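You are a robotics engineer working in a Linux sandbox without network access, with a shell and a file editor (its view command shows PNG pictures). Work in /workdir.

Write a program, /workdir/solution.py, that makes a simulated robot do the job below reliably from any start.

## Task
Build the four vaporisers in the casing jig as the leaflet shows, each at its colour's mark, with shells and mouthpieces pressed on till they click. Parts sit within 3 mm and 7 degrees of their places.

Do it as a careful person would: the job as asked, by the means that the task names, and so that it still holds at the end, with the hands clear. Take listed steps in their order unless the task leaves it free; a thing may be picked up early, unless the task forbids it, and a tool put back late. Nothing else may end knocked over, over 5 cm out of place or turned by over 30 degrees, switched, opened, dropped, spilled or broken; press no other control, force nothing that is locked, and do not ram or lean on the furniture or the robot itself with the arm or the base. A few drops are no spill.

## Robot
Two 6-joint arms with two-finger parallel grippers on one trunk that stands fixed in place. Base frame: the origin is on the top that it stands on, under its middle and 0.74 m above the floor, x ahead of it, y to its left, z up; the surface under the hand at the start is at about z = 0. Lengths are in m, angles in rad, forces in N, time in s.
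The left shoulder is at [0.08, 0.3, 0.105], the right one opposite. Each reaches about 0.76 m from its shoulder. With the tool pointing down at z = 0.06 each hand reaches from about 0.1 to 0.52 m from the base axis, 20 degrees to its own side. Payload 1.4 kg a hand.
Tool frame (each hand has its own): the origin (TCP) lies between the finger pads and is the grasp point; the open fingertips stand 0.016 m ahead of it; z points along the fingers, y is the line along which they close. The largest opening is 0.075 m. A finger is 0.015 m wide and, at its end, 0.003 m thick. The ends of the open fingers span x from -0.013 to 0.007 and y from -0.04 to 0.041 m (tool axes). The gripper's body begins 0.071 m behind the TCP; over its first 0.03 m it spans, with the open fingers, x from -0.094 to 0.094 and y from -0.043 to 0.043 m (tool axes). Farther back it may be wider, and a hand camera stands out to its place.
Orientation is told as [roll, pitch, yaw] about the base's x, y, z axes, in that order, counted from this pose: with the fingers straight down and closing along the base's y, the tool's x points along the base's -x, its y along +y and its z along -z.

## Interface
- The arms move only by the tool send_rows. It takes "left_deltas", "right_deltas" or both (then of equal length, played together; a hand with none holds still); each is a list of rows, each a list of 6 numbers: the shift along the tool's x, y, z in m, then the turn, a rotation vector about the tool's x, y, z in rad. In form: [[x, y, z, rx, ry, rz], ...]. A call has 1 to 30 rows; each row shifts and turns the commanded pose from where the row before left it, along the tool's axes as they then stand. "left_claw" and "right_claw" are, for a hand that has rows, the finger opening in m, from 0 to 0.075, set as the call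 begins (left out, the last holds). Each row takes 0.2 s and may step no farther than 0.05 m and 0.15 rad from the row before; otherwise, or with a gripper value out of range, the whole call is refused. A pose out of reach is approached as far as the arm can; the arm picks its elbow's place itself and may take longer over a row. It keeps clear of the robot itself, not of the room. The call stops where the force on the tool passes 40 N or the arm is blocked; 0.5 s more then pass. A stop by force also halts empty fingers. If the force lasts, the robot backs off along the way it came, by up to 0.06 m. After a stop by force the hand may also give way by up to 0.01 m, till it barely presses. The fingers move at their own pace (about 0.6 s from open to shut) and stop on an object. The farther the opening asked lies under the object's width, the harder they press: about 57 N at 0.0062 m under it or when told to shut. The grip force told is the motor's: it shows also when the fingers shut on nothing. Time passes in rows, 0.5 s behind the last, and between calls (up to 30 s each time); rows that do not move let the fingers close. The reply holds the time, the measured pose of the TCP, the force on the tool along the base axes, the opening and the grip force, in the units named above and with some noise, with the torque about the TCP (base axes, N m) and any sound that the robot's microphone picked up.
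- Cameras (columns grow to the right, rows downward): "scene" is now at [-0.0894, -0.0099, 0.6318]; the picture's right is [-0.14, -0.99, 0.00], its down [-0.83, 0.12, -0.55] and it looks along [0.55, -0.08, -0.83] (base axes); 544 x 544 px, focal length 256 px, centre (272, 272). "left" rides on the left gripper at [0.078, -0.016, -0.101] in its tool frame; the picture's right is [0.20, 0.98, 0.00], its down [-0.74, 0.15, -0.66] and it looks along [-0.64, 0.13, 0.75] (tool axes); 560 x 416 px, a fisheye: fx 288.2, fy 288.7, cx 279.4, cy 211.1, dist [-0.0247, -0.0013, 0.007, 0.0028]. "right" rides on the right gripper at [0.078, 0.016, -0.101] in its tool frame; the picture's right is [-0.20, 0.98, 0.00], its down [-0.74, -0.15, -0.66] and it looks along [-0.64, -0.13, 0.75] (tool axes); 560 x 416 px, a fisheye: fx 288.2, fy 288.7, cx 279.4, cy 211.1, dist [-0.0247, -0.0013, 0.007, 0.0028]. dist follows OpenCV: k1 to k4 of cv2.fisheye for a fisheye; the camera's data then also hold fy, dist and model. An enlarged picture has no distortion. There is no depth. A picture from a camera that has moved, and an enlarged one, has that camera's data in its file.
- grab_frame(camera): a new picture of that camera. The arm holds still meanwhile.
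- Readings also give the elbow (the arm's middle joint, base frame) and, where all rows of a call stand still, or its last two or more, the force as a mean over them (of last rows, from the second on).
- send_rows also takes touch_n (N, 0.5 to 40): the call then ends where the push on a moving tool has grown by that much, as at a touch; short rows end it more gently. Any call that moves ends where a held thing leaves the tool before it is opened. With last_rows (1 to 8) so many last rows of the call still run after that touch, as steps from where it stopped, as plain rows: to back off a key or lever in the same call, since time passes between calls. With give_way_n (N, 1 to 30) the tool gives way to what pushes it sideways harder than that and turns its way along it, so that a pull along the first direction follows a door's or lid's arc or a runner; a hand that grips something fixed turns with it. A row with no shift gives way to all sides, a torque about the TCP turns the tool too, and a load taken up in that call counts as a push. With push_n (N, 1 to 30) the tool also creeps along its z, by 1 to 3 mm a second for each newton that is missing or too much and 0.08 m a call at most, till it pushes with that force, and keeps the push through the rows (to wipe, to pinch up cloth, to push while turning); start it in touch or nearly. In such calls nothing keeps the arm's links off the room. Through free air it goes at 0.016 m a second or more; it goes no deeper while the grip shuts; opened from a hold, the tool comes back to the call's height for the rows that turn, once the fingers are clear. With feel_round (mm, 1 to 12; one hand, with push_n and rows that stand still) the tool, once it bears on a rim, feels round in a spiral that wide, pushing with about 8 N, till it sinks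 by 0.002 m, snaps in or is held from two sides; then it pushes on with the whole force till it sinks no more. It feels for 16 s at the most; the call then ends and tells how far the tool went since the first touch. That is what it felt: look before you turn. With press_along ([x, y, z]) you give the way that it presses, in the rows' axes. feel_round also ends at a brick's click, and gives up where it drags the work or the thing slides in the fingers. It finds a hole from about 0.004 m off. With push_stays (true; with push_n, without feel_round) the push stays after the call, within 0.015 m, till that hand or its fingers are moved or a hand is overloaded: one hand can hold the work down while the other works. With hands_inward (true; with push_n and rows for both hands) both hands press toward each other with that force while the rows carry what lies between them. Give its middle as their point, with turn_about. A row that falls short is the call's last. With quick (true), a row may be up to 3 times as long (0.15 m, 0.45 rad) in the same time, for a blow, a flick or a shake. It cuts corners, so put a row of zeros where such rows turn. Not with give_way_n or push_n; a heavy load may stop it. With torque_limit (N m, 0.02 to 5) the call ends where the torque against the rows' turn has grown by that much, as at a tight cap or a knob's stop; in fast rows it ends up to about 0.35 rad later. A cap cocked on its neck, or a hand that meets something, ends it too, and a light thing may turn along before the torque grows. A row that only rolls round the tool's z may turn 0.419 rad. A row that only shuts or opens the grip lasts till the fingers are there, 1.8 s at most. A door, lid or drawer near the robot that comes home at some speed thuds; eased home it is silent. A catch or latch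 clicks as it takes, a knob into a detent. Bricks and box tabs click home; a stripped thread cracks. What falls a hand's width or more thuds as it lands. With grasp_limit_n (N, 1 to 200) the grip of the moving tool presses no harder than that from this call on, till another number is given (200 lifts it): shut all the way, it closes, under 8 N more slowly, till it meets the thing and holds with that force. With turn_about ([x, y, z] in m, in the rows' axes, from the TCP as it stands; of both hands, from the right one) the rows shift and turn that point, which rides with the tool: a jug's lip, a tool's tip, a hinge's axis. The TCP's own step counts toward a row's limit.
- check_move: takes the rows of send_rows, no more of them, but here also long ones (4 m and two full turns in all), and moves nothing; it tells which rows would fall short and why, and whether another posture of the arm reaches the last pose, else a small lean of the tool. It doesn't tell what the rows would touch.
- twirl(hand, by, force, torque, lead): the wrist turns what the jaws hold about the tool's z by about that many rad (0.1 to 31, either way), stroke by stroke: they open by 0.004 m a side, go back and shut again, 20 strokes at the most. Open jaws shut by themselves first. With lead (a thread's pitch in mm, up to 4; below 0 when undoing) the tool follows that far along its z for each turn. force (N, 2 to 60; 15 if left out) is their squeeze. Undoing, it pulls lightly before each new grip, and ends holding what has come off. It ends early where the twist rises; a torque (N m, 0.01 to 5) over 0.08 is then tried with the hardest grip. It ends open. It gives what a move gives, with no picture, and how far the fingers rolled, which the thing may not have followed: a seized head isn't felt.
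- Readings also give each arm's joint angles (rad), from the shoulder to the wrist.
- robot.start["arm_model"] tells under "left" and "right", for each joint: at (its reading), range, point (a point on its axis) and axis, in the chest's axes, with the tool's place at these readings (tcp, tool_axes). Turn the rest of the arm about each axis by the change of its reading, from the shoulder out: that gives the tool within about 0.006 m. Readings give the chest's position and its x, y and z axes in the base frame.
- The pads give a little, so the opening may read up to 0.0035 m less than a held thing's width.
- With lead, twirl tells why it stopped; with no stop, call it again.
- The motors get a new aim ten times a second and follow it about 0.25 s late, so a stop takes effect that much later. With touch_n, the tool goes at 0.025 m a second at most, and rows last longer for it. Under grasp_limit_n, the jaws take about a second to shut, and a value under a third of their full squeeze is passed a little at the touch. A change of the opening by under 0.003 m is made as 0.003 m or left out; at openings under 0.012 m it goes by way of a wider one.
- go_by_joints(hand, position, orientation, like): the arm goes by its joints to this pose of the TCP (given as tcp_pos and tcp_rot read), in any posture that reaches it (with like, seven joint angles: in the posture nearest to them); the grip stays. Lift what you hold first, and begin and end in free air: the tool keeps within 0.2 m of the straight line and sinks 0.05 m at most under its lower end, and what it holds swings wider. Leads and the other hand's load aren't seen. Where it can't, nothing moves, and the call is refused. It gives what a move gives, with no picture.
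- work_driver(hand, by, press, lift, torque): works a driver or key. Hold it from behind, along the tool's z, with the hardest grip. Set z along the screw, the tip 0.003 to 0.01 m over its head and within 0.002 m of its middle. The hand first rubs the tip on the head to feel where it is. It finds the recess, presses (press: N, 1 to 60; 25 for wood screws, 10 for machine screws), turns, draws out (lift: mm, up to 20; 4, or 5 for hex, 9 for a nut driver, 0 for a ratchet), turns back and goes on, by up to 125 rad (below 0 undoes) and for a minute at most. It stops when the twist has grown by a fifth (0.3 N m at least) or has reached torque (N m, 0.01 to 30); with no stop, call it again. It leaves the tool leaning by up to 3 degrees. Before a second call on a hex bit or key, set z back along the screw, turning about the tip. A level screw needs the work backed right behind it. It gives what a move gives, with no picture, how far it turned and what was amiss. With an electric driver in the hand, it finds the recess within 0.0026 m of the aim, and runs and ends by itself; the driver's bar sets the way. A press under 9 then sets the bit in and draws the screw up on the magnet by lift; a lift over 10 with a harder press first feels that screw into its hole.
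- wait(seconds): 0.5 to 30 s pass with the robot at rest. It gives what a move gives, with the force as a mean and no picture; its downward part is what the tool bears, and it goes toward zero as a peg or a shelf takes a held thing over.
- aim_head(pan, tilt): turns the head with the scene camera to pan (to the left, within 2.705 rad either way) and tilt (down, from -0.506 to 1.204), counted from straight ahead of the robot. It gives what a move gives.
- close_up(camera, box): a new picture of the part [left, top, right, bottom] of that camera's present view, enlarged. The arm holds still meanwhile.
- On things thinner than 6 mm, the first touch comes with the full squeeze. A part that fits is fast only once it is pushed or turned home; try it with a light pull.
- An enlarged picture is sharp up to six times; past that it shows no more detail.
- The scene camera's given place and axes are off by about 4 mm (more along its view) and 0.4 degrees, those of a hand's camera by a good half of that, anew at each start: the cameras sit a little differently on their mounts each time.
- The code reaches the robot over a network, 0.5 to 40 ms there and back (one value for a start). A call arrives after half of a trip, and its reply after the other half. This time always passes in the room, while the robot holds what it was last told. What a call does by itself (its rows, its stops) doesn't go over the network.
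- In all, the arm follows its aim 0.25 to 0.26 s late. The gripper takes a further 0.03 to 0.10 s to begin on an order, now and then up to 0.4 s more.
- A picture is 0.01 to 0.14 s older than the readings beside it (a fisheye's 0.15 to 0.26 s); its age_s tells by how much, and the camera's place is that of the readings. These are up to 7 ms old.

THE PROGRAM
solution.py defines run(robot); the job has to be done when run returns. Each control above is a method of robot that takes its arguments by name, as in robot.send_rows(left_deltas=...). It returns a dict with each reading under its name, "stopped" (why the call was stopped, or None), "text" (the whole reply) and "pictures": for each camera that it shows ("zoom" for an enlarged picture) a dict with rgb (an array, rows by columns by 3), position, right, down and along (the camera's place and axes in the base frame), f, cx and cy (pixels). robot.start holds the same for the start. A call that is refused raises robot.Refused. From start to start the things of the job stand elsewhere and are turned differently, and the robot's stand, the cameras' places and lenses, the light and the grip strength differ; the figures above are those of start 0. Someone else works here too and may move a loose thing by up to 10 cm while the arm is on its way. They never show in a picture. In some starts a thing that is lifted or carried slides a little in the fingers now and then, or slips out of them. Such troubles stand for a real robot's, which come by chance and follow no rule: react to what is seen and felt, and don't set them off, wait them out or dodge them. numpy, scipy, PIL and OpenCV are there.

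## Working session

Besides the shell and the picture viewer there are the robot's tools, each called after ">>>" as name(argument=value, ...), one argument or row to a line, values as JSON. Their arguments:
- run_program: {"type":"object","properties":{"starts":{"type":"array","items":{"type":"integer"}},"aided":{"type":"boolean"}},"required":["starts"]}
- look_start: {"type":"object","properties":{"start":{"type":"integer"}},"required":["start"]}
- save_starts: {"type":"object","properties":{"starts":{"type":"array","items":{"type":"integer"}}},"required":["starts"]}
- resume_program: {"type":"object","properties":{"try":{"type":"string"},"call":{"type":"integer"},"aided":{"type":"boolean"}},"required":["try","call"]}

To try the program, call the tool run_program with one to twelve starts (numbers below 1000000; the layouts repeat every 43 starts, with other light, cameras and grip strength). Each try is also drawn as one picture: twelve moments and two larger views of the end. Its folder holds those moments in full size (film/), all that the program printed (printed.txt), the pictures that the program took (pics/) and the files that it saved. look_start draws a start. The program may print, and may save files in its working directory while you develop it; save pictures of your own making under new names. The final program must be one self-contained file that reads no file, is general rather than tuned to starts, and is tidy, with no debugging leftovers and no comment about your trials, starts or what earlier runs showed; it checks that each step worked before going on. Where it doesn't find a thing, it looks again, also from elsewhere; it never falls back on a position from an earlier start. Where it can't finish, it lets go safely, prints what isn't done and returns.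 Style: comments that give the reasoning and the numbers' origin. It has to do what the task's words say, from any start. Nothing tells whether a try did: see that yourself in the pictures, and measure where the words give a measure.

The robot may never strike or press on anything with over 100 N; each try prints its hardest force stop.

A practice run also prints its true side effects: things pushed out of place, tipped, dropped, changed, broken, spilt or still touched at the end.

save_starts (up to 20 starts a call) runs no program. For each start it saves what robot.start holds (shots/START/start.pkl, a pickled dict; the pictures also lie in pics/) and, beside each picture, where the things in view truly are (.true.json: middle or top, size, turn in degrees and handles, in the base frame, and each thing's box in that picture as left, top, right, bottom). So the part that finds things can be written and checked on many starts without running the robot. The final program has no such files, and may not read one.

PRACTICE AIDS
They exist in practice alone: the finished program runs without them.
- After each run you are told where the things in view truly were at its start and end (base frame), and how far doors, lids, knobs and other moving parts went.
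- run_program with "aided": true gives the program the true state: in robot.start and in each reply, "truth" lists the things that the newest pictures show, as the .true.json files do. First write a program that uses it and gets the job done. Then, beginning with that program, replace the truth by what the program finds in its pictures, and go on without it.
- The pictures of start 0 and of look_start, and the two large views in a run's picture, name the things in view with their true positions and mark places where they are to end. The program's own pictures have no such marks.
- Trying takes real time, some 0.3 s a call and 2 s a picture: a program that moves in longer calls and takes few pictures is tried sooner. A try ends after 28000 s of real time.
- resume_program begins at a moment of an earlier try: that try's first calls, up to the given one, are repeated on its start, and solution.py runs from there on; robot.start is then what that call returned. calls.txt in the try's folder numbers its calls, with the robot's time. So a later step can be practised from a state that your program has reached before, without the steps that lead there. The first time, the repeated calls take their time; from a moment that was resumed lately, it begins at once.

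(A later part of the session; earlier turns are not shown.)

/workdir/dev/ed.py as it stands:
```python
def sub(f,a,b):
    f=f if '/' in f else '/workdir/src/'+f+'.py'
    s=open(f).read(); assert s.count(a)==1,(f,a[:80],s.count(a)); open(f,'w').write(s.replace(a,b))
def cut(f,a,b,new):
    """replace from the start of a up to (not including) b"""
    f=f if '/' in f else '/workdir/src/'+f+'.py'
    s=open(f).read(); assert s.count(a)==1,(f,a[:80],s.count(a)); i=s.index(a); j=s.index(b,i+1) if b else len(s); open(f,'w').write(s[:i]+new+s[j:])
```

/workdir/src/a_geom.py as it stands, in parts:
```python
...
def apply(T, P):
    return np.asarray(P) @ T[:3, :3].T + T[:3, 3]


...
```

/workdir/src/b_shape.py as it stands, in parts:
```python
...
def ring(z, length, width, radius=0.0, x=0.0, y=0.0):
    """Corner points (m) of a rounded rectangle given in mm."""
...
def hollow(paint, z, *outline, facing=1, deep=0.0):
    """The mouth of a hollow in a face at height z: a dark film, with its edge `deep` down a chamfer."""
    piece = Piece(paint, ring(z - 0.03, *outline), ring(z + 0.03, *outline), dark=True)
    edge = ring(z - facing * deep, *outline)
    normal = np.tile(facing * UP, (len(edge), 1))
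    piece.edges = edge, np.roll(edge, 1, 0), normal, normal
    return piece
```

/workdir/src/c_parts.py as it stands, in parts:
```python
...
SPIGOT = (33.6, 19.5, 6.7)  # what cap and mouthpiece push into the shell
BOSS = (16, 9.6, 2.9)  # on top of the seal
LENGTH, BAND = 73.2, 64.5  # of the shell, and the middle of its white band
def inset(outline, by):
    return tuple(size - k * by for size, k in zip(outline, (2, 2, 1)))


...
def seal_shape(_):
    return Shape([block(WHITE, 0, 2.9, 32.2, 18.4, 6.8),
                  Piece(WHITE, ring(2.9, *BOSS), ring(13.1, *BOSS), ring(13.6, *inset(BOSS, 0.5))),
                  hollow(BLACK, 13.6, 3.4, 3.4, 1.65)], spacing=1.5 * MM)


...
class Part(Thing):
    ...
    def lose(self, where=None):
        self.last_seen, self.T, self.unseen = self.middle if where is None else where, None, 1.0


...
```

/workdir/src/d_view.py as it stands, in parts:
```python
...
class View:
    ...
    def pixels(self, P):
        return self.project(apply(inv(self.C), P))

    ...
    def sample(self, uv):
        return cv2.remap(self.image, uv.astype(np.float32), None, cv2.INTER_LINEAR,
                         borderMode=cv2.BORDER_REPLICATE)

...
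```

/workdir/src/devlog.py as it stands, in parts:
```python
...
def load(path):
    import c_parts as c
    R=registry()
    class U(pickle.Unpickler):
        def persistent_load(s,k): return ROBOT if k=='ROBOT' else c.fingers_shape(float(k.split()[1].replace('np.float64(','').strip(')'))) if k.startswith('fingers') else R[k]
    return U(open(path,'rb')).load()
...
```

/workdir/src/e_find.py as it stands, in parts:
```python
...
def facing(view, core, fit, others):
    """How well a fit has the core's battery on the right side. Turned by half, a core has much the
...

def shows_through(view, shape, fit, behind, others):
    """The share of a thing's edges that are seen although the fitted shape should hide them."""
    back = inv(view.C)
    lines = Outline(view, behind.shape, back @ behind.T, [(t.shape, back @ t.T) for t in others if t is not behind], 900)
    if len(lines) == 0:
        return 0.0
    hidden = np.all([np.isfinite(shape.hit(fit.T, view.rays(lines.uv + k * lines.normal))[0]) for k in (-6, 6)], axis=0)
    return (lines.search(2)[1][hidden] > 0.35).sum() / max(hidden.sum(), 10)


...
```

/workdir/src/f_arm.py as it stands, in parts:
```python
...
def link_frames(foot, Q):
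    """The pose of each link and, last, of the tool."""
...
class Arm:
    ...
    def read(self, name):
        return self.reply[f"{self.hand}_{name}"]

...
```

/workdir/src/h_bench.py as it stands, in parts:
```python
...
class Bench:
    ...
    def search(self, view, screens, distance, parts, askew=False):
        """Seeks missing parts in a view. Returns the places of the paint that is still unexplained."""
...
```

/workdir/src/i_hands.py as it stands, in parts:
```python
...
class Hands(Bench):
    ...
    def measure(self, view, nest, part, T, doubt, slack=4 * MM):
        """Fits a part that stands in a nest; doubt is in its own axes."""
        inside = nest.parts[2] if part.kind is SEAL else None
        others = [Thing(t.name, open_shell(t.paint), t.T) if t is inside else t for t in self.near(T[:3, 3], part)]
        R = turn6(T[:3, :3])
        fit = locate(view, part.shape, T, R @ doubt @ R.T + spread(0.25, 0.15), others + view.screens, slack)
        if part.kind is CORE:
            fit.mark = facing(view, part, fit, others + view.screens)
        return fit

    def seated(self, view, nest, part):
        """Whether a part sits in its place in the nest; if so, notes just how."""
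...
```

```bash
cd /workdir && cp -r src hist/src_0515 && python3 - <<'EOF'
import sys; sys.path.insert(0,'dev')
from ed import *
sub('e_find','''def shows_through(view,''','''def pierced(view, T):
    """Whether a seal at pose T shows the hole in its boss. Inside a shell, a bare core has nearly a seal's
    outline; but the hole is at most 0.6 times as light as the boss, and nothing on a core is that dark."""
    turns = np.arange(0, 360, 30) * DEG
    hole, boss = (view.sample(view.pixels(apply(T, np.c_[radius * np.cos(turns), radius * np.sin(turns),
                                                         np.full(12, SEAL_TOP)] * MM))[None])[0].mean(1)
                  for radius in (0.6, 3.2))
    return np.median(hole) < 0.7 * np.percentile(boss, 20)


def shows_through(view,''')
sub('c_parts','''BOSS = (16, 9.6, 2.9)  # on top of the seal''','''BOSS, SEAL_TOP = (16, 9.6, 2.9), 13.6  # what stands up from the seal, and how high''')
sub('c_parts','''ring(13.6, *inset(BOSS, 0.5))),
                  hollow(BLACK, 13.6,''','''ring(SEAL_TOP, *inset(BOSS, 0.5))),
                  hollow(BLACK, SEAL_TOP,''')
sub('i_hands','''            fit.mark = facing(view, part, fit, others + view.screens)
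''','''            fit.mark = facing(view, part, fit, others + view.screens)
        if part.kind is SEAL and not pierced(view, fit.world):
            fit.support, fit.sharpness = 0.0, 0.0
''')
EOF
grep -n "pierced\|SEAL_TOP" src/*.py; grep -cE "steer" runs/037_start*/dev.txt; grep -E "steer|BIAS" runs/037_start{97,100,103,106,109}/dev.txt | cut -c1-170 | head -40
```

```text
src/c_parts.py:10:BOSS, SEAL_TOP = (16, 9.6, 2.9), 13.6  # what stands up from the seal, and how high
src/c_parts.py:58:                  Piece(WHITE, ring(2.9, *BOSS), ring(13.1, *BOSS), ring(SEAL_TOP, *inset(BOSS, 0.5))),
src/c_parts.py:59:                  hollow(BLACK, SEAL_TOP, 3.4, 3.4, 1.65)], spacing=1.5 * MM)
src/e_find.py:81:def pierced(view, T):
src/e_find.py:86:                                                         np.full(12, SEAL_TOP)] * MM))[None])[0].mean(1)
src/i_hands.py:205:        if part.kind is SEAL and not pierced(view, fit.world):
runs/037_start100/dev.txt:0
runs/037_start103/dev.txt:0
runs/037_start106/dev.txt:2
runs/037_start109/dev.txt:1
runs/037_start111/dev.txt:0
runs/037_start112/dev.txt:0
runs/037_start118/dev.txt:0
runs/037_start121/dev.txt:0
runs/037_start89/dev.txt:0
runs/037_start97/dev.txt:0
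runs/037_start97/dev.txt: 545  979    BIAS [ 0.09 -0.16]
runs/037_start97/dev.txt: 547  984    BIAS [ 0.09 -0.16]
runs/037_start97/dev.txt: 638 1123    BIAS [-0.31  0.03]
runs/037_start97/dev.txt: 640 1127    BIAS [-0.31  0.03]
runs/037_start97/dev.txt: 735 1262    BIAS [-0.63  0.72]
runs/037_start97/dev.txt: 738 1267    BIAS [-0.63  0.72]
runs/037_start97/dev.txt: 845 1456    BIAS [1.68 1.23]
runs/037_start97/dev.txt: 847 1461    BIAS [1.68 1.23]
runs/037_start97/dev.txt:1072 1850    BIAS [1.75 1.34]
runs/037_start97/dev.txt:1074 1853    BIAS [1.75 1.34]
runs/037_start97/dev.txt:1172 1998    BIAS [-1.24 -0.43]
runs/037_start97/dev.txt:1174 2002    BIAS [-1.24 -0.43]
runs/037_start97/dev.txt:1294 2163    BIAS [-0.47 -0.76]
runs/037_start97/dev.txt:1296 2166    BIAS [-0.47 -0.76]
runs/037_start97/dev.txt:1375 2258    BIAS [-1.71  2.36]
runs/037_start97/dev.txt:1377 2262    BIAS [-1.71  2.36]
runs/037_start100/dev.txt: 442  754    BIAS [-0.9  -0.03]
runs/037_start100/dev.txt: 444  758    BIAS [-0.9  -0.03]
runs/037_start100/dev.txt: 561  981    BIAS [ 0.62 -2.51]
runs/037_start100/dev.txt: 563  986    BIAS [ 0.62 -2.51]
runs/037_start100/dev.txt: 664 1140    BIAS [-1.29 -1.83]
runs/037_start100/dev.txt: 666 1144    BIAS [-1.29 -1.83]
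runs/037_start100/dev.txt: 763 1266    BIAS [-0.3 -0.9]
runs/037_start100/dev.txt: 765 1270    BIAS [-0.3 -0.9]
runs/037_start100/dev.txt:1018 1733    BIAS [0.44 0.5 ]
runs/037_start100/dev.txt:1020 1737    BIAS [0.44 0.5 ]
runs/037_start100/dev.txt:1127 1888    BIAS [0.31 0.81]
runs/037_start100/dev.txt:1128 1892    BIAS [0.31 0.81]
runs/037_start100/dev.txt:1224 2026    BIAS [-1.07 -0.39]
runs/037_start100/dev.txt:1225 2029    BIAS [-1.07 -0.39]
runs/037_start100/dev.txt:1318 2140    BIAS [-0.86 -2.22]
runs/037_start100/dev.txt:1320 2143    BIAS [-0.86 -2.22]
runs/037_start103/dev.txt: 468  770    BIAS [-0.03 -0.38]
runs/037_start103/dev.txt: 470  774    BIAS [-0.03 -0.38]
runs/037_start103/dev.txt: 553  912    BIAS [ 0.58 -0.17]
runs/037_start103/dev.txt: 555  917    BIAS [ 0.58 -0.17]
runs/037_start103/dev.txt: 681 1101    BIAS [-1.38 -0.71]
runs/037_start103/dev.txt: 683 1105    BIAS [-1.38 -0.71]
runs/037_start103/dev.txt: 777 1231    BIAS [0.22 2.05]
runs/037_start103/dev.txt: 779 1237    BIAS [0.22 2.05]
```

```bash
cd /workdir && cat src/f_arm.py; for s in runs/037_start*; do echo $s; cat $s/printed.txt; done
```

```text
from e_find import *  # DEV

# ---------------------------------------------------------------------------
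# The arms. Links and ranges are those of robot.start["arm_model"]; all six joints
# stand at zero with the arm straight up, and functions take stacks of postures.
# ---------------------------------------------------------------------------
AXES = (2, 1, 1, 1, 0, 2)
LINKS = np.array([(0, 0, 0), (20, 0, 0), (0, 0, 264), (-60, 0, 245), (0, 0, 73.9), (0, 0, 0)]) * MM
FLANGE = shift(44 * MM, 0, 166.4 * MM)
KINK = np.arctan2(60, 245)  # the elbow's angle when the arm is stretched
# Each range is cut short of its stop, and the elbow's of the stretched arm.
# They are the right arm's; the left one swings as far the other way.
LOWEST = np.array([-2.5, -1.45, KINK + 0.25, -1.5, -1.42, -2.0])
HIGHEST = np.array([2.95, 1.95, 2.98, 1.5, 1.42, 2.0])
PARKED = np.array([0, -0.45, 1.3, 0.9, 0, 0])  # folded high over its own foot
# Rough weights (link, place along it in m, kg): only the way they bend the joints counts.
WEIGHTS = ((1, 0.13, 1.2), (2, 0.13, 1.0), (3, 0.05, 0.45), (4, 0.0, 0.4), (5, 0.07, 0.7))
REACH = np.array([0.4, 0.45, 0.35, 0.26, 0.24, 0.13])  # about how far a radian of each joint moves the hand
WIDE = 75 * MM
EMPTY = 3 * MM  # the thinnest thing held, a squeezed seal, keeps the jaws 6 mm apart


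class Trouble(Exception):
    """A step went wrong in a way that a new look at the bench may mend."""


class Barred(Trouble):
    """The robot will not take a posture; nothing has moved."""


def link_frames(foot, Q):
    """The pose of each link and, last, of the tool."""
    frames, T = [], foot
    for j, axis in enumerate(AXES):
        a, b = (axis + 1) % 3, (axis + 2) % 3
        M = np.zeros(Q.shape[:-1] + (4, 4)) + shift(*LINKS[j])
        M[..., a, a] = M[..., b, b] = np.cos(Q[..., j])
        M[..., b, a] = np.sin(Q[..., j])
        M[..., a, b] = -M[..., b, a]
        T = T @ M
        frames.append(T)
    return frames + [T @ FLANGE]


def joints_for(foot, T):
    """The joint angles that put the tool at T; NaN where it is too far."""
    T = inv(foot) @ T
    R = T[..., :3, :3]
    wrist = T[..., :3, 3] - R @ FLANGE[:3, 3]
    swing = np.arctan2(wrist[..., 1], wrist[..., 0])
    c, s = np.cos(swing)[..., None], np.sin(swing)[..., None]
    outward, across = c * R[..., 0, :] + s * R[..., 1, :], c * R[..., 1, :] - s * R[..., 0, :]
    pitch = (np.arctan2(outward[..., 2], R[..., 2, 2]) + 1) % (2 * np.pi) - 1
    x = np.hypot(wrist[..., 0], wrist[..., 1]) - LINKS[1, 0] - LINKS[4, 2] * np.sin(pitch)
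    z = wrist[..., 2] - LINKS[4, 2] * np.cos(pitch)
    upper, fore = LINKS[2, 2], norm(LINKS[3])
    cosine = (x * x + z * z - upper ** 2 - fore ** 2) / (2 * upper * fore)
    bend = np.arccos(np.where(np.abs(cosine) <= 1, cosine, np.nan))
    shoulder = np.arctan2(x, z) - np.arctan2(fore * np.sin(bend), upper + fore * np.cos(bend))
    return np.stack([swing, shoulder, bend + KINK, pitch - shoulder - bend - KINK,
                     -np.arcsin(np.clip(across[..., 2], -1, 1)), np.arctan2(across[..., 0], across[..., 1])], -1)


def gravity_torques(Q):
    """What the arm's weight puts on the four middle joints (N m)."""
    frames = link_frames(np.eye(4), Q)
    torques = np.zeros(Q.shape[:-1] + (4,))
    for link, along, mass in WEIGHTS:
        for j in range(1, min(link, 4) + 1):
            lever = frames[link][..., :3, 3] + along * frames[link][..., :3, 2] - frames[j][..., :3, 3]
            axis = frames[j][..., :3, AXES[j]]
            torques[..., j - 1] += 9.81 * mass * (lever[..., 0] * axis[..., 1] - lever[..., 1] * axis[..., 0])
    return torques


def levers(frames, P):
    """For each joint, the torque that a unit of force at point P puts on it, as a row."""
    return np.stack([np.cross(F[..., :3, axis], P - F[..., :3, 3]) for F, axis in zip(frames, AXES)], -2)


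def between(A, B, step, turn=0.1):
    """Poses on the straight way from A to B, without A."""
    d = gap(A, B)
    n = max(1, int(np.ceil(max(norm(d[:3]) / step, norm(d[3:]) / turn))))
    return [nudge(A, d * k / n) for k in range(1, n + 1)]


class Arm:
    """One arm, with what its camera has taught about where its readings are wrong.

    `errors` holds the nudge of the foot (6), the joints' offsets (6), the give of the four
    middle joints under the arm's weight (4) and the nudge of the camera on its mount (6);
    `doubt` is their covariance. Postures and poses are true ones unless called readings.
    """

    # The offsets give the 2 to 6 degrees that the hand is said to be off; most of it is in the wrist.
    DOUBT = np.diag(np.r_[np.array([6, 6, 3]) * MM, np.array([0.4, 0.4, 0.6, 1, 1, 1.2, 3, 3, 3]) * DEG,
                          np.array([0.04, 0.04, 0.2, 0.5]) * DEG, [2.5 * MM] * 3, [0.3 * DEG] * 3] ** 2)
    GIVE = np.array([0.05, 0.05, 0.35, 0.9]) * DEG  # per N m, seen as the camera's sag over many postures
    # N m per rad: from the force read against the command's lead, with the fingers on the bench.
    STIFFNESS = np.array([300, 260, 300, 13, 13, 10])
    REST = spread(0.7, 0.2)  # what this model leaves unexplained

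    def __init__(self, robot, hand):
        self.robot, self.hand, self.reply = robot, hand, robot.start
        self.side = 1 if hand == "left" else -1
        self.errors, self.doubt = np.r_[np.zeros(12), self.GIVE, np.zeros(6)], self.DOUBT.copy()
        self.read_foot = shift(0.06, 0.3 * self.side, 0.105)
        picture = robot.start["pictures"][hand]
        self.gains = white_balance(picture["rgb"])
        self.lens = View(picture, self.gains)
        self.told_mount = inv(self.reading) @ self.lens.C
        self.aim = self.reading  # the commanded pose, by dead reckoning
        self.free_lead = np.zeros(6)
        self.opening = WIDE
        self.held = None  # the part in the fingers
        self.gripped = self.in_hand = None  # its pose in the tool's frame, as it was gripped and as it was seen
        self.seen_well = 0.0  # how sharply it was seen so
        self.work = None  # the part that it last reached for
        self.calibrated = False
        self.barred = np.zeros((0, 6))  # postures that the robot would not take

    def read(self, name):
        return self.reply[f"{self.hand}_{name}"]

    @property
    def reading(self):
        roll, pitch, yaw = self.read("tcp_rot")
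        return pose(rz(yaw) @ ry(pitch) @ rx(roll) @ DOWN, self.read("tcp_pos"))

    @property
    def force(self):
        return np.array(self.reply.get(f"{self.hand}_mean force", self.read("ft_force")))

    @property
    def leans(self):
        """Whether the hand, or by the robot's word a link, bears on something. In free air the force reads under 5 N."""
        return norm(self.force) > 9 or "leant on" in self.reply["text"]

    @property
    def foot(self):
        return nudge(self.read_foot, self.errors[:6])

    @property
    def mount(self):
        return nudge(self.told_mount, self.errors[16:])

    @property
    def posture(self):
        Q = joints_for(self.read_foot, self.reading)
        return Q + self.bend(Q, self.errors)

    @property
    def tool(self):
        return link_frames(self.foot, self.posture)[-1]

    @property
    def load(self):
        """The shape of the held part. The pads give by 1.3 mm under the full grip of about 52 N."""
        if self.held.kind is SEAL:
            width = self.read("gripper_width") + (0.4 + 0.017 * self.read("grasp_force")) * MM
            return squeezed_seal(int(np.abs(self.gripped[1, :2]).argmax()), round(width, 4))
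        return self.held.shape

    @property
    def carried(self):
        """The pose of the held part."""
        return self.tool @ self.in_hand

    @staticmethod
    def bend(Q, errors):
        """True joint angles less their readings."""
        bend = np.zeros(Q.shape) + errors[6:12]
        bend[..., 1:5] += errors[12:16] * gravity_torques(Q)
        return bend

    def camera(self, errors=None, Q=None):
        """The camera's pose, at the present or other joint readings."""
        errors = self.errors if errors is None else errors
        Q = joints_for(self.read_foot, self.reading) if Q is None else Q
        tool = link_frames(nudge(self.read_foot, errors[:6]), Q + self.bend(Q, errors))[-1]
        return tool @ nudge(self.told_mount, errors[16:])

    def as_read(self, Q):
        return Q - self.bend(Q - self.bend(Q, self.errors), self.errors)

    def from_barred(self, Q):
        """How far postures are from the nearest barred one, counted as at the hand."""
        return np.linalg.norm((Q[..., None, :] - self.barred) * REACH, axis=-1).min(-1, initial=1.0)

    def strain(self, Q):
        """0 for an easy posture, 1 or more at the ends of the joints' ranges, inf beyond them.
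        With elbow and wrist folded tight, or with the arm right across the front of the pole, there
        is little room to mend a mishap."""
        near = (0.5 * ramp(Q[..., 2] + Q[..., 3], 3.35, 3.8) + ramp(-self.side * Q[..., 0], 1.3, 1.65)
                + 2 * ramp(-self.from_barred(Q), -0.08, -0.02))
        Q = (Q - self.errors[6:12]) * [-self.side, 1, 1, 1, 1, 1]
        spare = np.minimum(Q - LOWEST, HIGHEST - Q).min(-1)
        return np.where(spare > 0, ramp(-spare, -0.25, 0) ** 2 + near, np.inf)

    def listen(self, reply):
        """Notes a click in any reply: a part that is nearly home may take as the fingers close or open."""
        if self.work and re.search(r"\bsnap\b", reply["text"]):
            self.work.clicked = True
        return reply

    # -- Moving ---------------------------------------------------------------

    def rows(self, poses):
        """The argument of a call that takes the command through these poses."""
        steps = [inv(A) @ B for A, B in zip([self.aim, *poses], poses)]
        return {f"{self.hand}_deltas": [[float(x) for x in (*D[:3, 3], *rotvec(D[:3, :3]))] for D in steps]}

    def refuses(self, path, then):
        """Asks the robot whether it would go along a path and then to a few more postures; the first
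        that it would not take is barred."""
        Q = np.vstack([path[::-(len(path) // 25 + 1)][::-1], *then])
        text = self.robot.check_move(**self.rows(link_frames(self.read_foot, self.as_read(Q))[-1]))["text"]
        short = re.search(r"short: row (\d+)", text)
        if short:
            dev.say("   ?", text[:200], len(Q))  # DEV
            self.barred = np.vstack([self.barred, Q[int(short[1]) - 1]])
        return bool(short)

    def send(self, poses, opening=None, retreat=True, **options):
        """Commands the poses one per row; returns why the arm stopped short, or None."""
        if opening is not None:
            self.opening = float(np.clip(opening, 0, WIDE))
            options[f"{self.hand}_claw"] = self.opening
        origin = self.aim
        for first in range(0, len(poses), 30):
            start, chunk = self.aim, poses[first:first + 30]
            self.reply = self.listen(self.robot.send_rows(**self.rows(chunk), **options))
            self.aim, text = chunk[-1], self.reply["text"]
            dev.reply(self)  # DEV
            short = re.search(r"out of reach.*?row (\d+)", text)
            why = self.reply["stopped"] or (short and "out of reach")
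            if why and "row's line" in text:
                way = gap(start, self.aim)
                share = (self.reading - start)[:3, 3] @ way[:3] / (way[:3] @ way[:3] + 1e-12)
                self.aim = nudge(start, way * min(share, 1))
            elif why or "push_n" in options:
                self.aim = self.reading
            if self.held and ("left the tool" in text or self.read("gripper_width") < EMPTY):
                part, self.held = self.held, None
                part.lose(apply(self.tool @ self.in_hand, part.shape.centre))
                raise Trouble(f"the {part.name} slipped out of the {self.hand} hand")
            if short and retreat:  # that posture is barred, and two rows back there is room to go round it
                row = first + int(short[1]) - 1
                Q = joints_for(self.read_foot, np.array([poses[row], self.reading]))
                Q = Q[np.isnan(Q[0]).any() * 1]
                self.barred = np.vstack([self.barred, Q + self.bend(Q, self.errors)])
                way = [self.aim, *[origin, *poses][max(row - 1, 0):row + 1][::-1]]
                self.send([T for A, B in zip(way, way[1:]) for T in between(A, B, 0.03)], retreat=False)
            if why:
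                return why
        return None

    def stay(self, rows=1, opening=None, **options):
        return self.send([self.aim] * rows, opening, **options)

    def follow(self, path, opening=None):
        """Goes through true postures, one per row."""
        lag = gap(self.aim, self.reading)
        if norm(lag[:3]) > 4 * MM or norm(lag[3:]) > 1.5 * DEG:  # more than friction explains
            self.aim = self.reading
        poses = [self.aim]
        for T in link_frames(self.read_foot, self.as_read(np.array(path)))[-1]:
            poses += between(poses[-1], T, 0.049, 0.148)
        why = self.send(poses[1:] + poses[-1:], opening)
        if not why and norm(self.force) > 12:  # a long move leaves more friction in the reading
            why, self.barred = "it leans on something", np.vstack([self.barred, self.posture])
            self.send(poses[-2:-5:-1])
        if why:
            raise Trouble(f"the {self.hand} arm stopped on its way: {why}")

    def reading_for(self, T):
        Q = joints_for(self.foot, T)
        if np.isnan(Q).any():
            raise Trouble(f"the {self.hand} arm is too short")
        return link_frames(self.read_foot, self.as_read(Q))[-1]

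    def line(self, *stops, start=None, step=12 * MM, opening=None, rest=0, **options):
        """Goes straight from stop to stop. The command keeps its present lead over the tool, which
        counts as being at `start` if that is given: so it does not pull at what guides it."""
        poses, start = [self.aim], self.reading if start is None else self.reading_for(start)
        for T in stops:
            poses += between(poses[-1], nudge(self.aim, gap(start, self.reading_for(T))), step)
        return self.send(poses[1:] + poses[-1:] * rest, opening, **options)

    def bear(self, point, newtons):
        """Presses down harder on a point by so much, without pushing it sideways.

        Each joint is a spring, so its command has to lead by its torque over its stiffness.
        """
        Q = joints_for(self.read_foot, self.reading)
        torques = -newtons * levers(link_frames(self.foot, self.posture), point)[:, 2]
        lead = gap(self.reading, link_frames(self.read_foot, Q + torques / self.STIFFNESS)[-1])
        poses = between(self.aim, nudge(self.aim, lead), 2 * MM)
        return self.send(poses + poses[-1:])

    def ease(self):
        """Takes the push off: the command goes back to the lead that it had in free air."""
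        return self.send(between(self.aim, nudge(self.reading, self.free_lead), 4 * MM))

    def sink(self, T, depths, limit=3.5):
        """From pose T, goes down to each depth in turn till it meets something; True if it has.

        The arm gives by about 4 N for each mm, so short steps keep the touch gentle. The robot's
        own stop at a touch is fooled by the joints' friction, and shifts the hand sideways.
        """
        for above, depth in zip([0, *depths], depths):
            guard = dict(touch_n=12) if depth - above > 4 * MM else {}
            why = self.line(shift(z=-depth) @ T, start=shift(z=-above) @ T, step=5 * MM if guard else 1.3 * MM, **guard)
            dev.say("      sink %.1f" % (depth / MM), dev.six(gap(T, self.tool)), self.force)  # DEV
            if why or self.force[2] > limit:
                return True
        return False

    def settle(self, T, near=0.5 * MM):
        """Friction leaves each move off by about 0.5 mm, at random: tries again till it is near.
        Returns why the arm stopped short, or None."""
        for _ in range(3):
            off = gap(self.tool, T) * [1, 1, 0.6, 1, 1, 1]
            if (norm(off[:3]) < near and norm(off[3:]) < 0.7 * DEG) or self.leans:
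                break
            if why := self.line(T):
                return why
        self.free_lead = gap(self.reading, self.aim)
        return None

    # -- Looking --------------------------------------------------------------

    def look(self, points=None, margin=0.0):
        """A picture that holds the points with a margin, enlarged if they allow it."""
        C, side = self.camera(), np.inf
        if points is not None:
            P = apply(inv(C), points)
            uv = self.lens.project(P)
            side = max(np.ptp(uv, axis=0).max() + 2 * margin * self.lens.f[0] / norm(P.mean(0)), 100)
        if side > self.lens.size.min():
            picture = self.listen(self.robot.grab_frame(camera=self.hand))["pictures"][self.hand]
        else:
            low = np.clip((uv.min(0) + uv.max(0) - side) / 2, 0, self.lens.size - side)
            box = [float(x) for x in (*low, *(low + side))]
            picture = self.listen(self.robot.close_up(camera=self.hand, box=box))["pictures"]["zoom"]
        self.gains = white_balance(picture["rgb"], self.gains)
        return View(picture, self.gains, C)

    def screens(self):
        """The fingers and what they hold, as things that hide others from the camera."""
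        things = [Thing("fingers", fingers_shape(round(self.read("gripper_width"), 4)), self.tool)]
        return things + ([Thing("load", self.load, self.carried)] if self.held else [])

    def slopes(self, seen):
        """How a pose in the camera's frame, seen(errors), changes with each of the errors."""
        now = seen(self.errors)
        return np.stack([gap(now, seen(self.errors + 1e-5 * e)) for e in np.eye(len(self.errors))], 1) / 1e-5

    def learn(self, slopes, prior, guess, fit):
        """A Kalman step on the errors, from a fit that began at guess +- prior."""
        lever = self.doubt @ slopes.T
        self.errors = self.errors + lever @ np.linalg.solve(prior, gap(guess, fit.T))
        self.doubt = self.doubt - lever @ np.linalg.solve(np.eye(6) + fit.info @ prior, fit.info) @ lever.T
        self.doubt = (self.doubt + self.doubt.T) / 2
        self.doubt[:16, :16] += 5e-4 * self.DOUBT[:16, :16]  # never grow too sure of a rough model

    def learn_mount(self):
        """Finds the camera's place on the hand from the fingers' outline; True if that worked."""
        fingers = self.screens()[0]
        view = self.look(apply(fingers.T, np.vstack([p.corners for p in fingers.shape.pieces[1::3]])), 22 * MM)
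        slopes = self.slopes(lambda errors: inv(nudge(self.told_mount, errors[16:])))
        guess, prior = inv(self.mount), slopes @ self.doubt @ slopes.T + spread(0.2, 0.1)
        slack = 1.5 * MM + 3 * np.sqrt(prior[0, 0])
        fit = Fit(view, fingers.shape, guess, prior, slack=slack)
        dev.fit(view, fit, "fingers")  # DEV
        if fit.support > 0.6:
            self.learn(slopes, prior, guess, fit)
        return fit.support > 0.6

    def find(self, view, shape, T, doubt, others, trust=0.65):
        """Fits a thing that is believed at T +- doubt, and learns from it if the fit is good.

        The result's `world` is where this arm has to go to meet the thing, its own errors
        included, and `doubt` the covariance of that.
        """
        Q = joints_for(self.read_foot, self.reading)
        slopes = self.slopes(lambda errors: inv(self.camera(errors, Q)) @ T)
        back = inv(self.camera())
        R = turn6(back[:3, :3])
        guess, prior = back @ T, slopes @ self.doubt @ slopes.T + self.REST + R @ doubt @ R.T
        slack = 1.5 * MM + 2.5 * np.sqrt(prior[0, 0] + prior[1, 1])
        others = [(o.shape, back @ o.T) for o in list(others) + self.screens()]
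        fit = best_fit(view, shape, guess, prior, others, slack)
        off = gap(guess, fit.T)
        fit.surprise = float(np.sqrt(off @ np.linalg.solve(prior, off)))
        if fit.support > trust and fit.count > 40 and fit.surprise < 5:
            self.learn(slopes, prior, guess, fit)
        view.C = self.camera()
        fit.world = view.C @ fit.T
        fit.doubt = R.T @ np.linalg.inv(fit.info + np.linalg.inv(prior)) @ R
        return fit
runs/037_start100
All four vaporisers are built.
runs/037_start103
Looking again: the purple end cap is not where it was seen.
Looking again: the top seal does not sit in the fingers as it should.
All four vaporisers are built.
runs/037_start106
Looking again: the yellow end cap is not where it was seen.
Looking again: the red mouthpiece does not go home.
All four vaporisers are built.
runs/037_start109
All four vaporisers are built.
runs/037_start111
Looking again: the blue mouthpiece is not where it was seen.
All four vaporisers are built.
runs/037_start112
Looking again: no free way for the left arm.
Looking again: the core slipped out of the left hand.
All four vaporisers are built.
runs/037_start118
Looking again: the yellow shell slipped out of the left hand.
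Looking again: the top seal slipped out of the left hand.
All four vaporisers are built.
runs/037_start121
Looking again: the core is not where it was seen.
Looking again: no core that is still needed can be found.
Looking again: the yellow shell slipped out of the left hand.
All four vaporisers are built.
runs/037_start89
All four vaporisers are built.
runs/037_start97
Looking again: the blue end cap slipped out of the left hand.
Looking again: the blue end cap does not sit in the fingers as it should.
All four vaporisers are built.
```

```bash
cd /workdir && cat dev/stub.py; cat dev/cfg.py; grep -B3 -A4 "steer" runs/037_start{106,109}/dev.txt | cut -c1-170 | cut -d- -f2- | head -50
```

```text
import sys; sys.path[:0]=['/workdir/src','/workdir/dev']
import traceback, devlog as dev, j_job
def force_drops(chances):
    """practice: let go of parts in mid-carry, to exercise the recovery"""
    import numpy as np
    rng=np.random.default_rng(dev.start_number()); follow=j_job.Arm.follow; left=dict(chances)
    def dropping(arm,path,opening=None):
        if arm.held and len(path)>6 and left.get(arm.held.kind.name,0)>0 and rng.random()<0.5:
            left[arm.held.kind.name]-=1; k=int(rng.integers(2,len(path)-2)); follow(arm,path[:k])
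            part,arm.held=arm.held,None; arm.send([arm.aim,arm.aim],arm.read('gripper_width')+0.012)
            part.lose(j_job.apply(arm.tool@arm.in_hand,part.shape.centre)); dev.say('FORCED DROP',part.last_seen)
            raise j_job.Trouble(f'the {part.name} was dropped on purpose')
        follow(arm,path,opening)
    j_job.Arm.follow=dropping
def bad_aim(sd):
    """practice: the first aims of each move are off sideways, to exercise catches"""
    import numpy as np
    rng=np.random.default_rng(dev.start_number()); aim=j_job.Hands.aim
    def off(self,move,nest,lips):
        goals=aim(self,move,nest,lips)
        move.aims=getattr(move,'aims',0)+1
        if not hasattr(move,'bias'): move.bias=rng.normal(size=2)*sd*1e-3
        if move.aims>2 or move.begun or not move.part.kind.clicks: return goals
        dev.say('   BIAS',move.bias*1e3)
        return {k:j_job.shift(*move.bias)@T for k,T in goals.items()}
    j_job.Hands.aim=off
def run(robot):
    robot=dev.begin(robot)
    try:
        if dev.start_number() in dev.CFG.get('DROPS',{}): force_drops(dev.CFG['DROPS'][dev.start_number()])
        if dev.start_number() in dev.CFG.get('BIAS',{}): bad_aim(dev.CFG['BIAS'][dev.start_number()])
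        if dev.CFG.get('RESUME'): __import__(dev.CFG['EXPERIMENT']).run(*dev.resume())
        elif dev.CFG.get('EXPERIMENT'): __import__(dev.CFG['EXPERIMENT']).run(robot)
        else: j_job.run(robot)
    except dev.OverTime: dev.say('OVER TIME'); print('over time')
    except Exception: dev.say(traceback.format_exc()); print(traceback.format_exc()[-600:])
LIMIT=9000
DROPS={}
BIAS={97:1.3,100:1.3,103:1.3,106:1.6,109:1.6}
1016 1692    lowered True lip 5.0 (0.4 -2.4 2.6)mm (-0.5 0.2 -0.0)deg [0.5 2.5 4.5]
1017 1694       press (2.0 0.6 2.0)mm (0.0 0.0 0.0)deg [-0.2 -0.5  6.4] []
1018 1697       press (4.0 0.7 0.9)mm (0.0 0.0 0.0)deg [ 0.9  0.8 11.2] []
runs/037_start106/dev.txt:1020 1700       steer (2.7 1.3 0.3)mm (0.0 0.0 0.0)deg [ 0.9  0.2 13.2]
1021 1702       press (2.7 1.6 -0.2)mm (0.0 0.0 0.0)deg [ 0.5 -1.6 19. ] []
0.2  0.9 16.6]
1023 1707       press (1.6 0.8 -0.3)mm (0.0 0.0 0.0)deg [-0.2 -1.3 18.6] []
1024 1710       press (0.8 -0.4 -2.9)mm (0.0 0.0 0.0)deg [-0.3  0.4 23.7] []
1026 1712       press (0.2 -0.7 -5.0)mm (0.0 0.0 0.0)deg [-0.3 -0.3 25.1] []
1027 1715       press (0.2 -1.1 -7.3)mm (0.0 0.0 0.0)deg [-0.5  0.1 26.5] []
-
1094 1791       sink 8.0 (-1.5 1.6 -7.0)mm (-0.3 -0.2 0.0)deg [0.9 1.1 2.5]
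1095 1793       sink 10.0 (-1.1 1.6 -7.8)mm (-0.1 -0.3 -0.0)deg [1.2 1.7 5. ]
1095 1793    lowered True lip 5.0 (2.7 0.8 -0.8)mm (-0.3 0.1 -0.0)deg [1.2 1.7 5. ]
0.0 1.3 -0.6)mm (0.0 0.0 0.0)deg [0.8 0.7 4.6]
1097 1796       press (-0.3 1.3 -1.6)mm (0.0 0.0 0.0)deg [-0.8 -0.9  6.4] []
1098 1797       press (-0.6 1.4 -2.1)mm (0.0 0.0 0.0)deg [-1.  -0.6 10.6] []
1099 1799       press (0.1 0.6 -2.5)mm (0.0 0.0 0.0)deg [-1.3 -1.5 13.9] []
1100 1801    ! heard: snap
```

```bash
cd /workdir && python3 - <<'EOF'
s=open('dev/stub.py').read()
s=s.replace("k=int(rng.integers(2,len(path)-2));","k=len(path)-int(rng.integers(0,3));").replace("rng.random()<0.5:","rng.random()<0.7 and path[-1] is not None and j_job.link_frames(arm.foot,path[-1])[-1][2,3]>0.09:")
open('dev/stub.py','w').write(s)
open('dev/cfg.py','w').write("LIMIT=9000\nDROPS={216:{'top seal':2},222:{'top seal':2},239:{'top seal':2}}\nBIAS={}\n")
EOF
cp dev/stub.py solution.py; cd /tmp/x_start118 && OMP_NUM_THREADS=1 python3 - <<'EOF'
import sys; sys.path[:0]=['/workdir/src','/workdir/dev']
import devlog as dev
from j_job import *
for n in (124,125,127,133,138,143):
    tag,view,fits=dev.load(f'/workdir/runs/037_start118/fits/{n:03d}.pkl')
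    print(n,tag,pierced(view,fits[-1].world))
tag,view,parts,screens=dev.load('/workdir/runs/037_start118/fits/128.pkl')
job=dev.load('/workdir/runs/037_start118/ck0688.pkl')[0]
seal=job.nests[1].parts.pop(); print(seal.name); seal.lose()
job.search(view,screens,0.75,[seal]); print(seal.T is not None and seal.middle)
EOF
```

```text
124 built False
125 on its way False
127 built False
133 built True
138 built True
143 built True
top seal
[ 0.18 -0.04  0.01]
```

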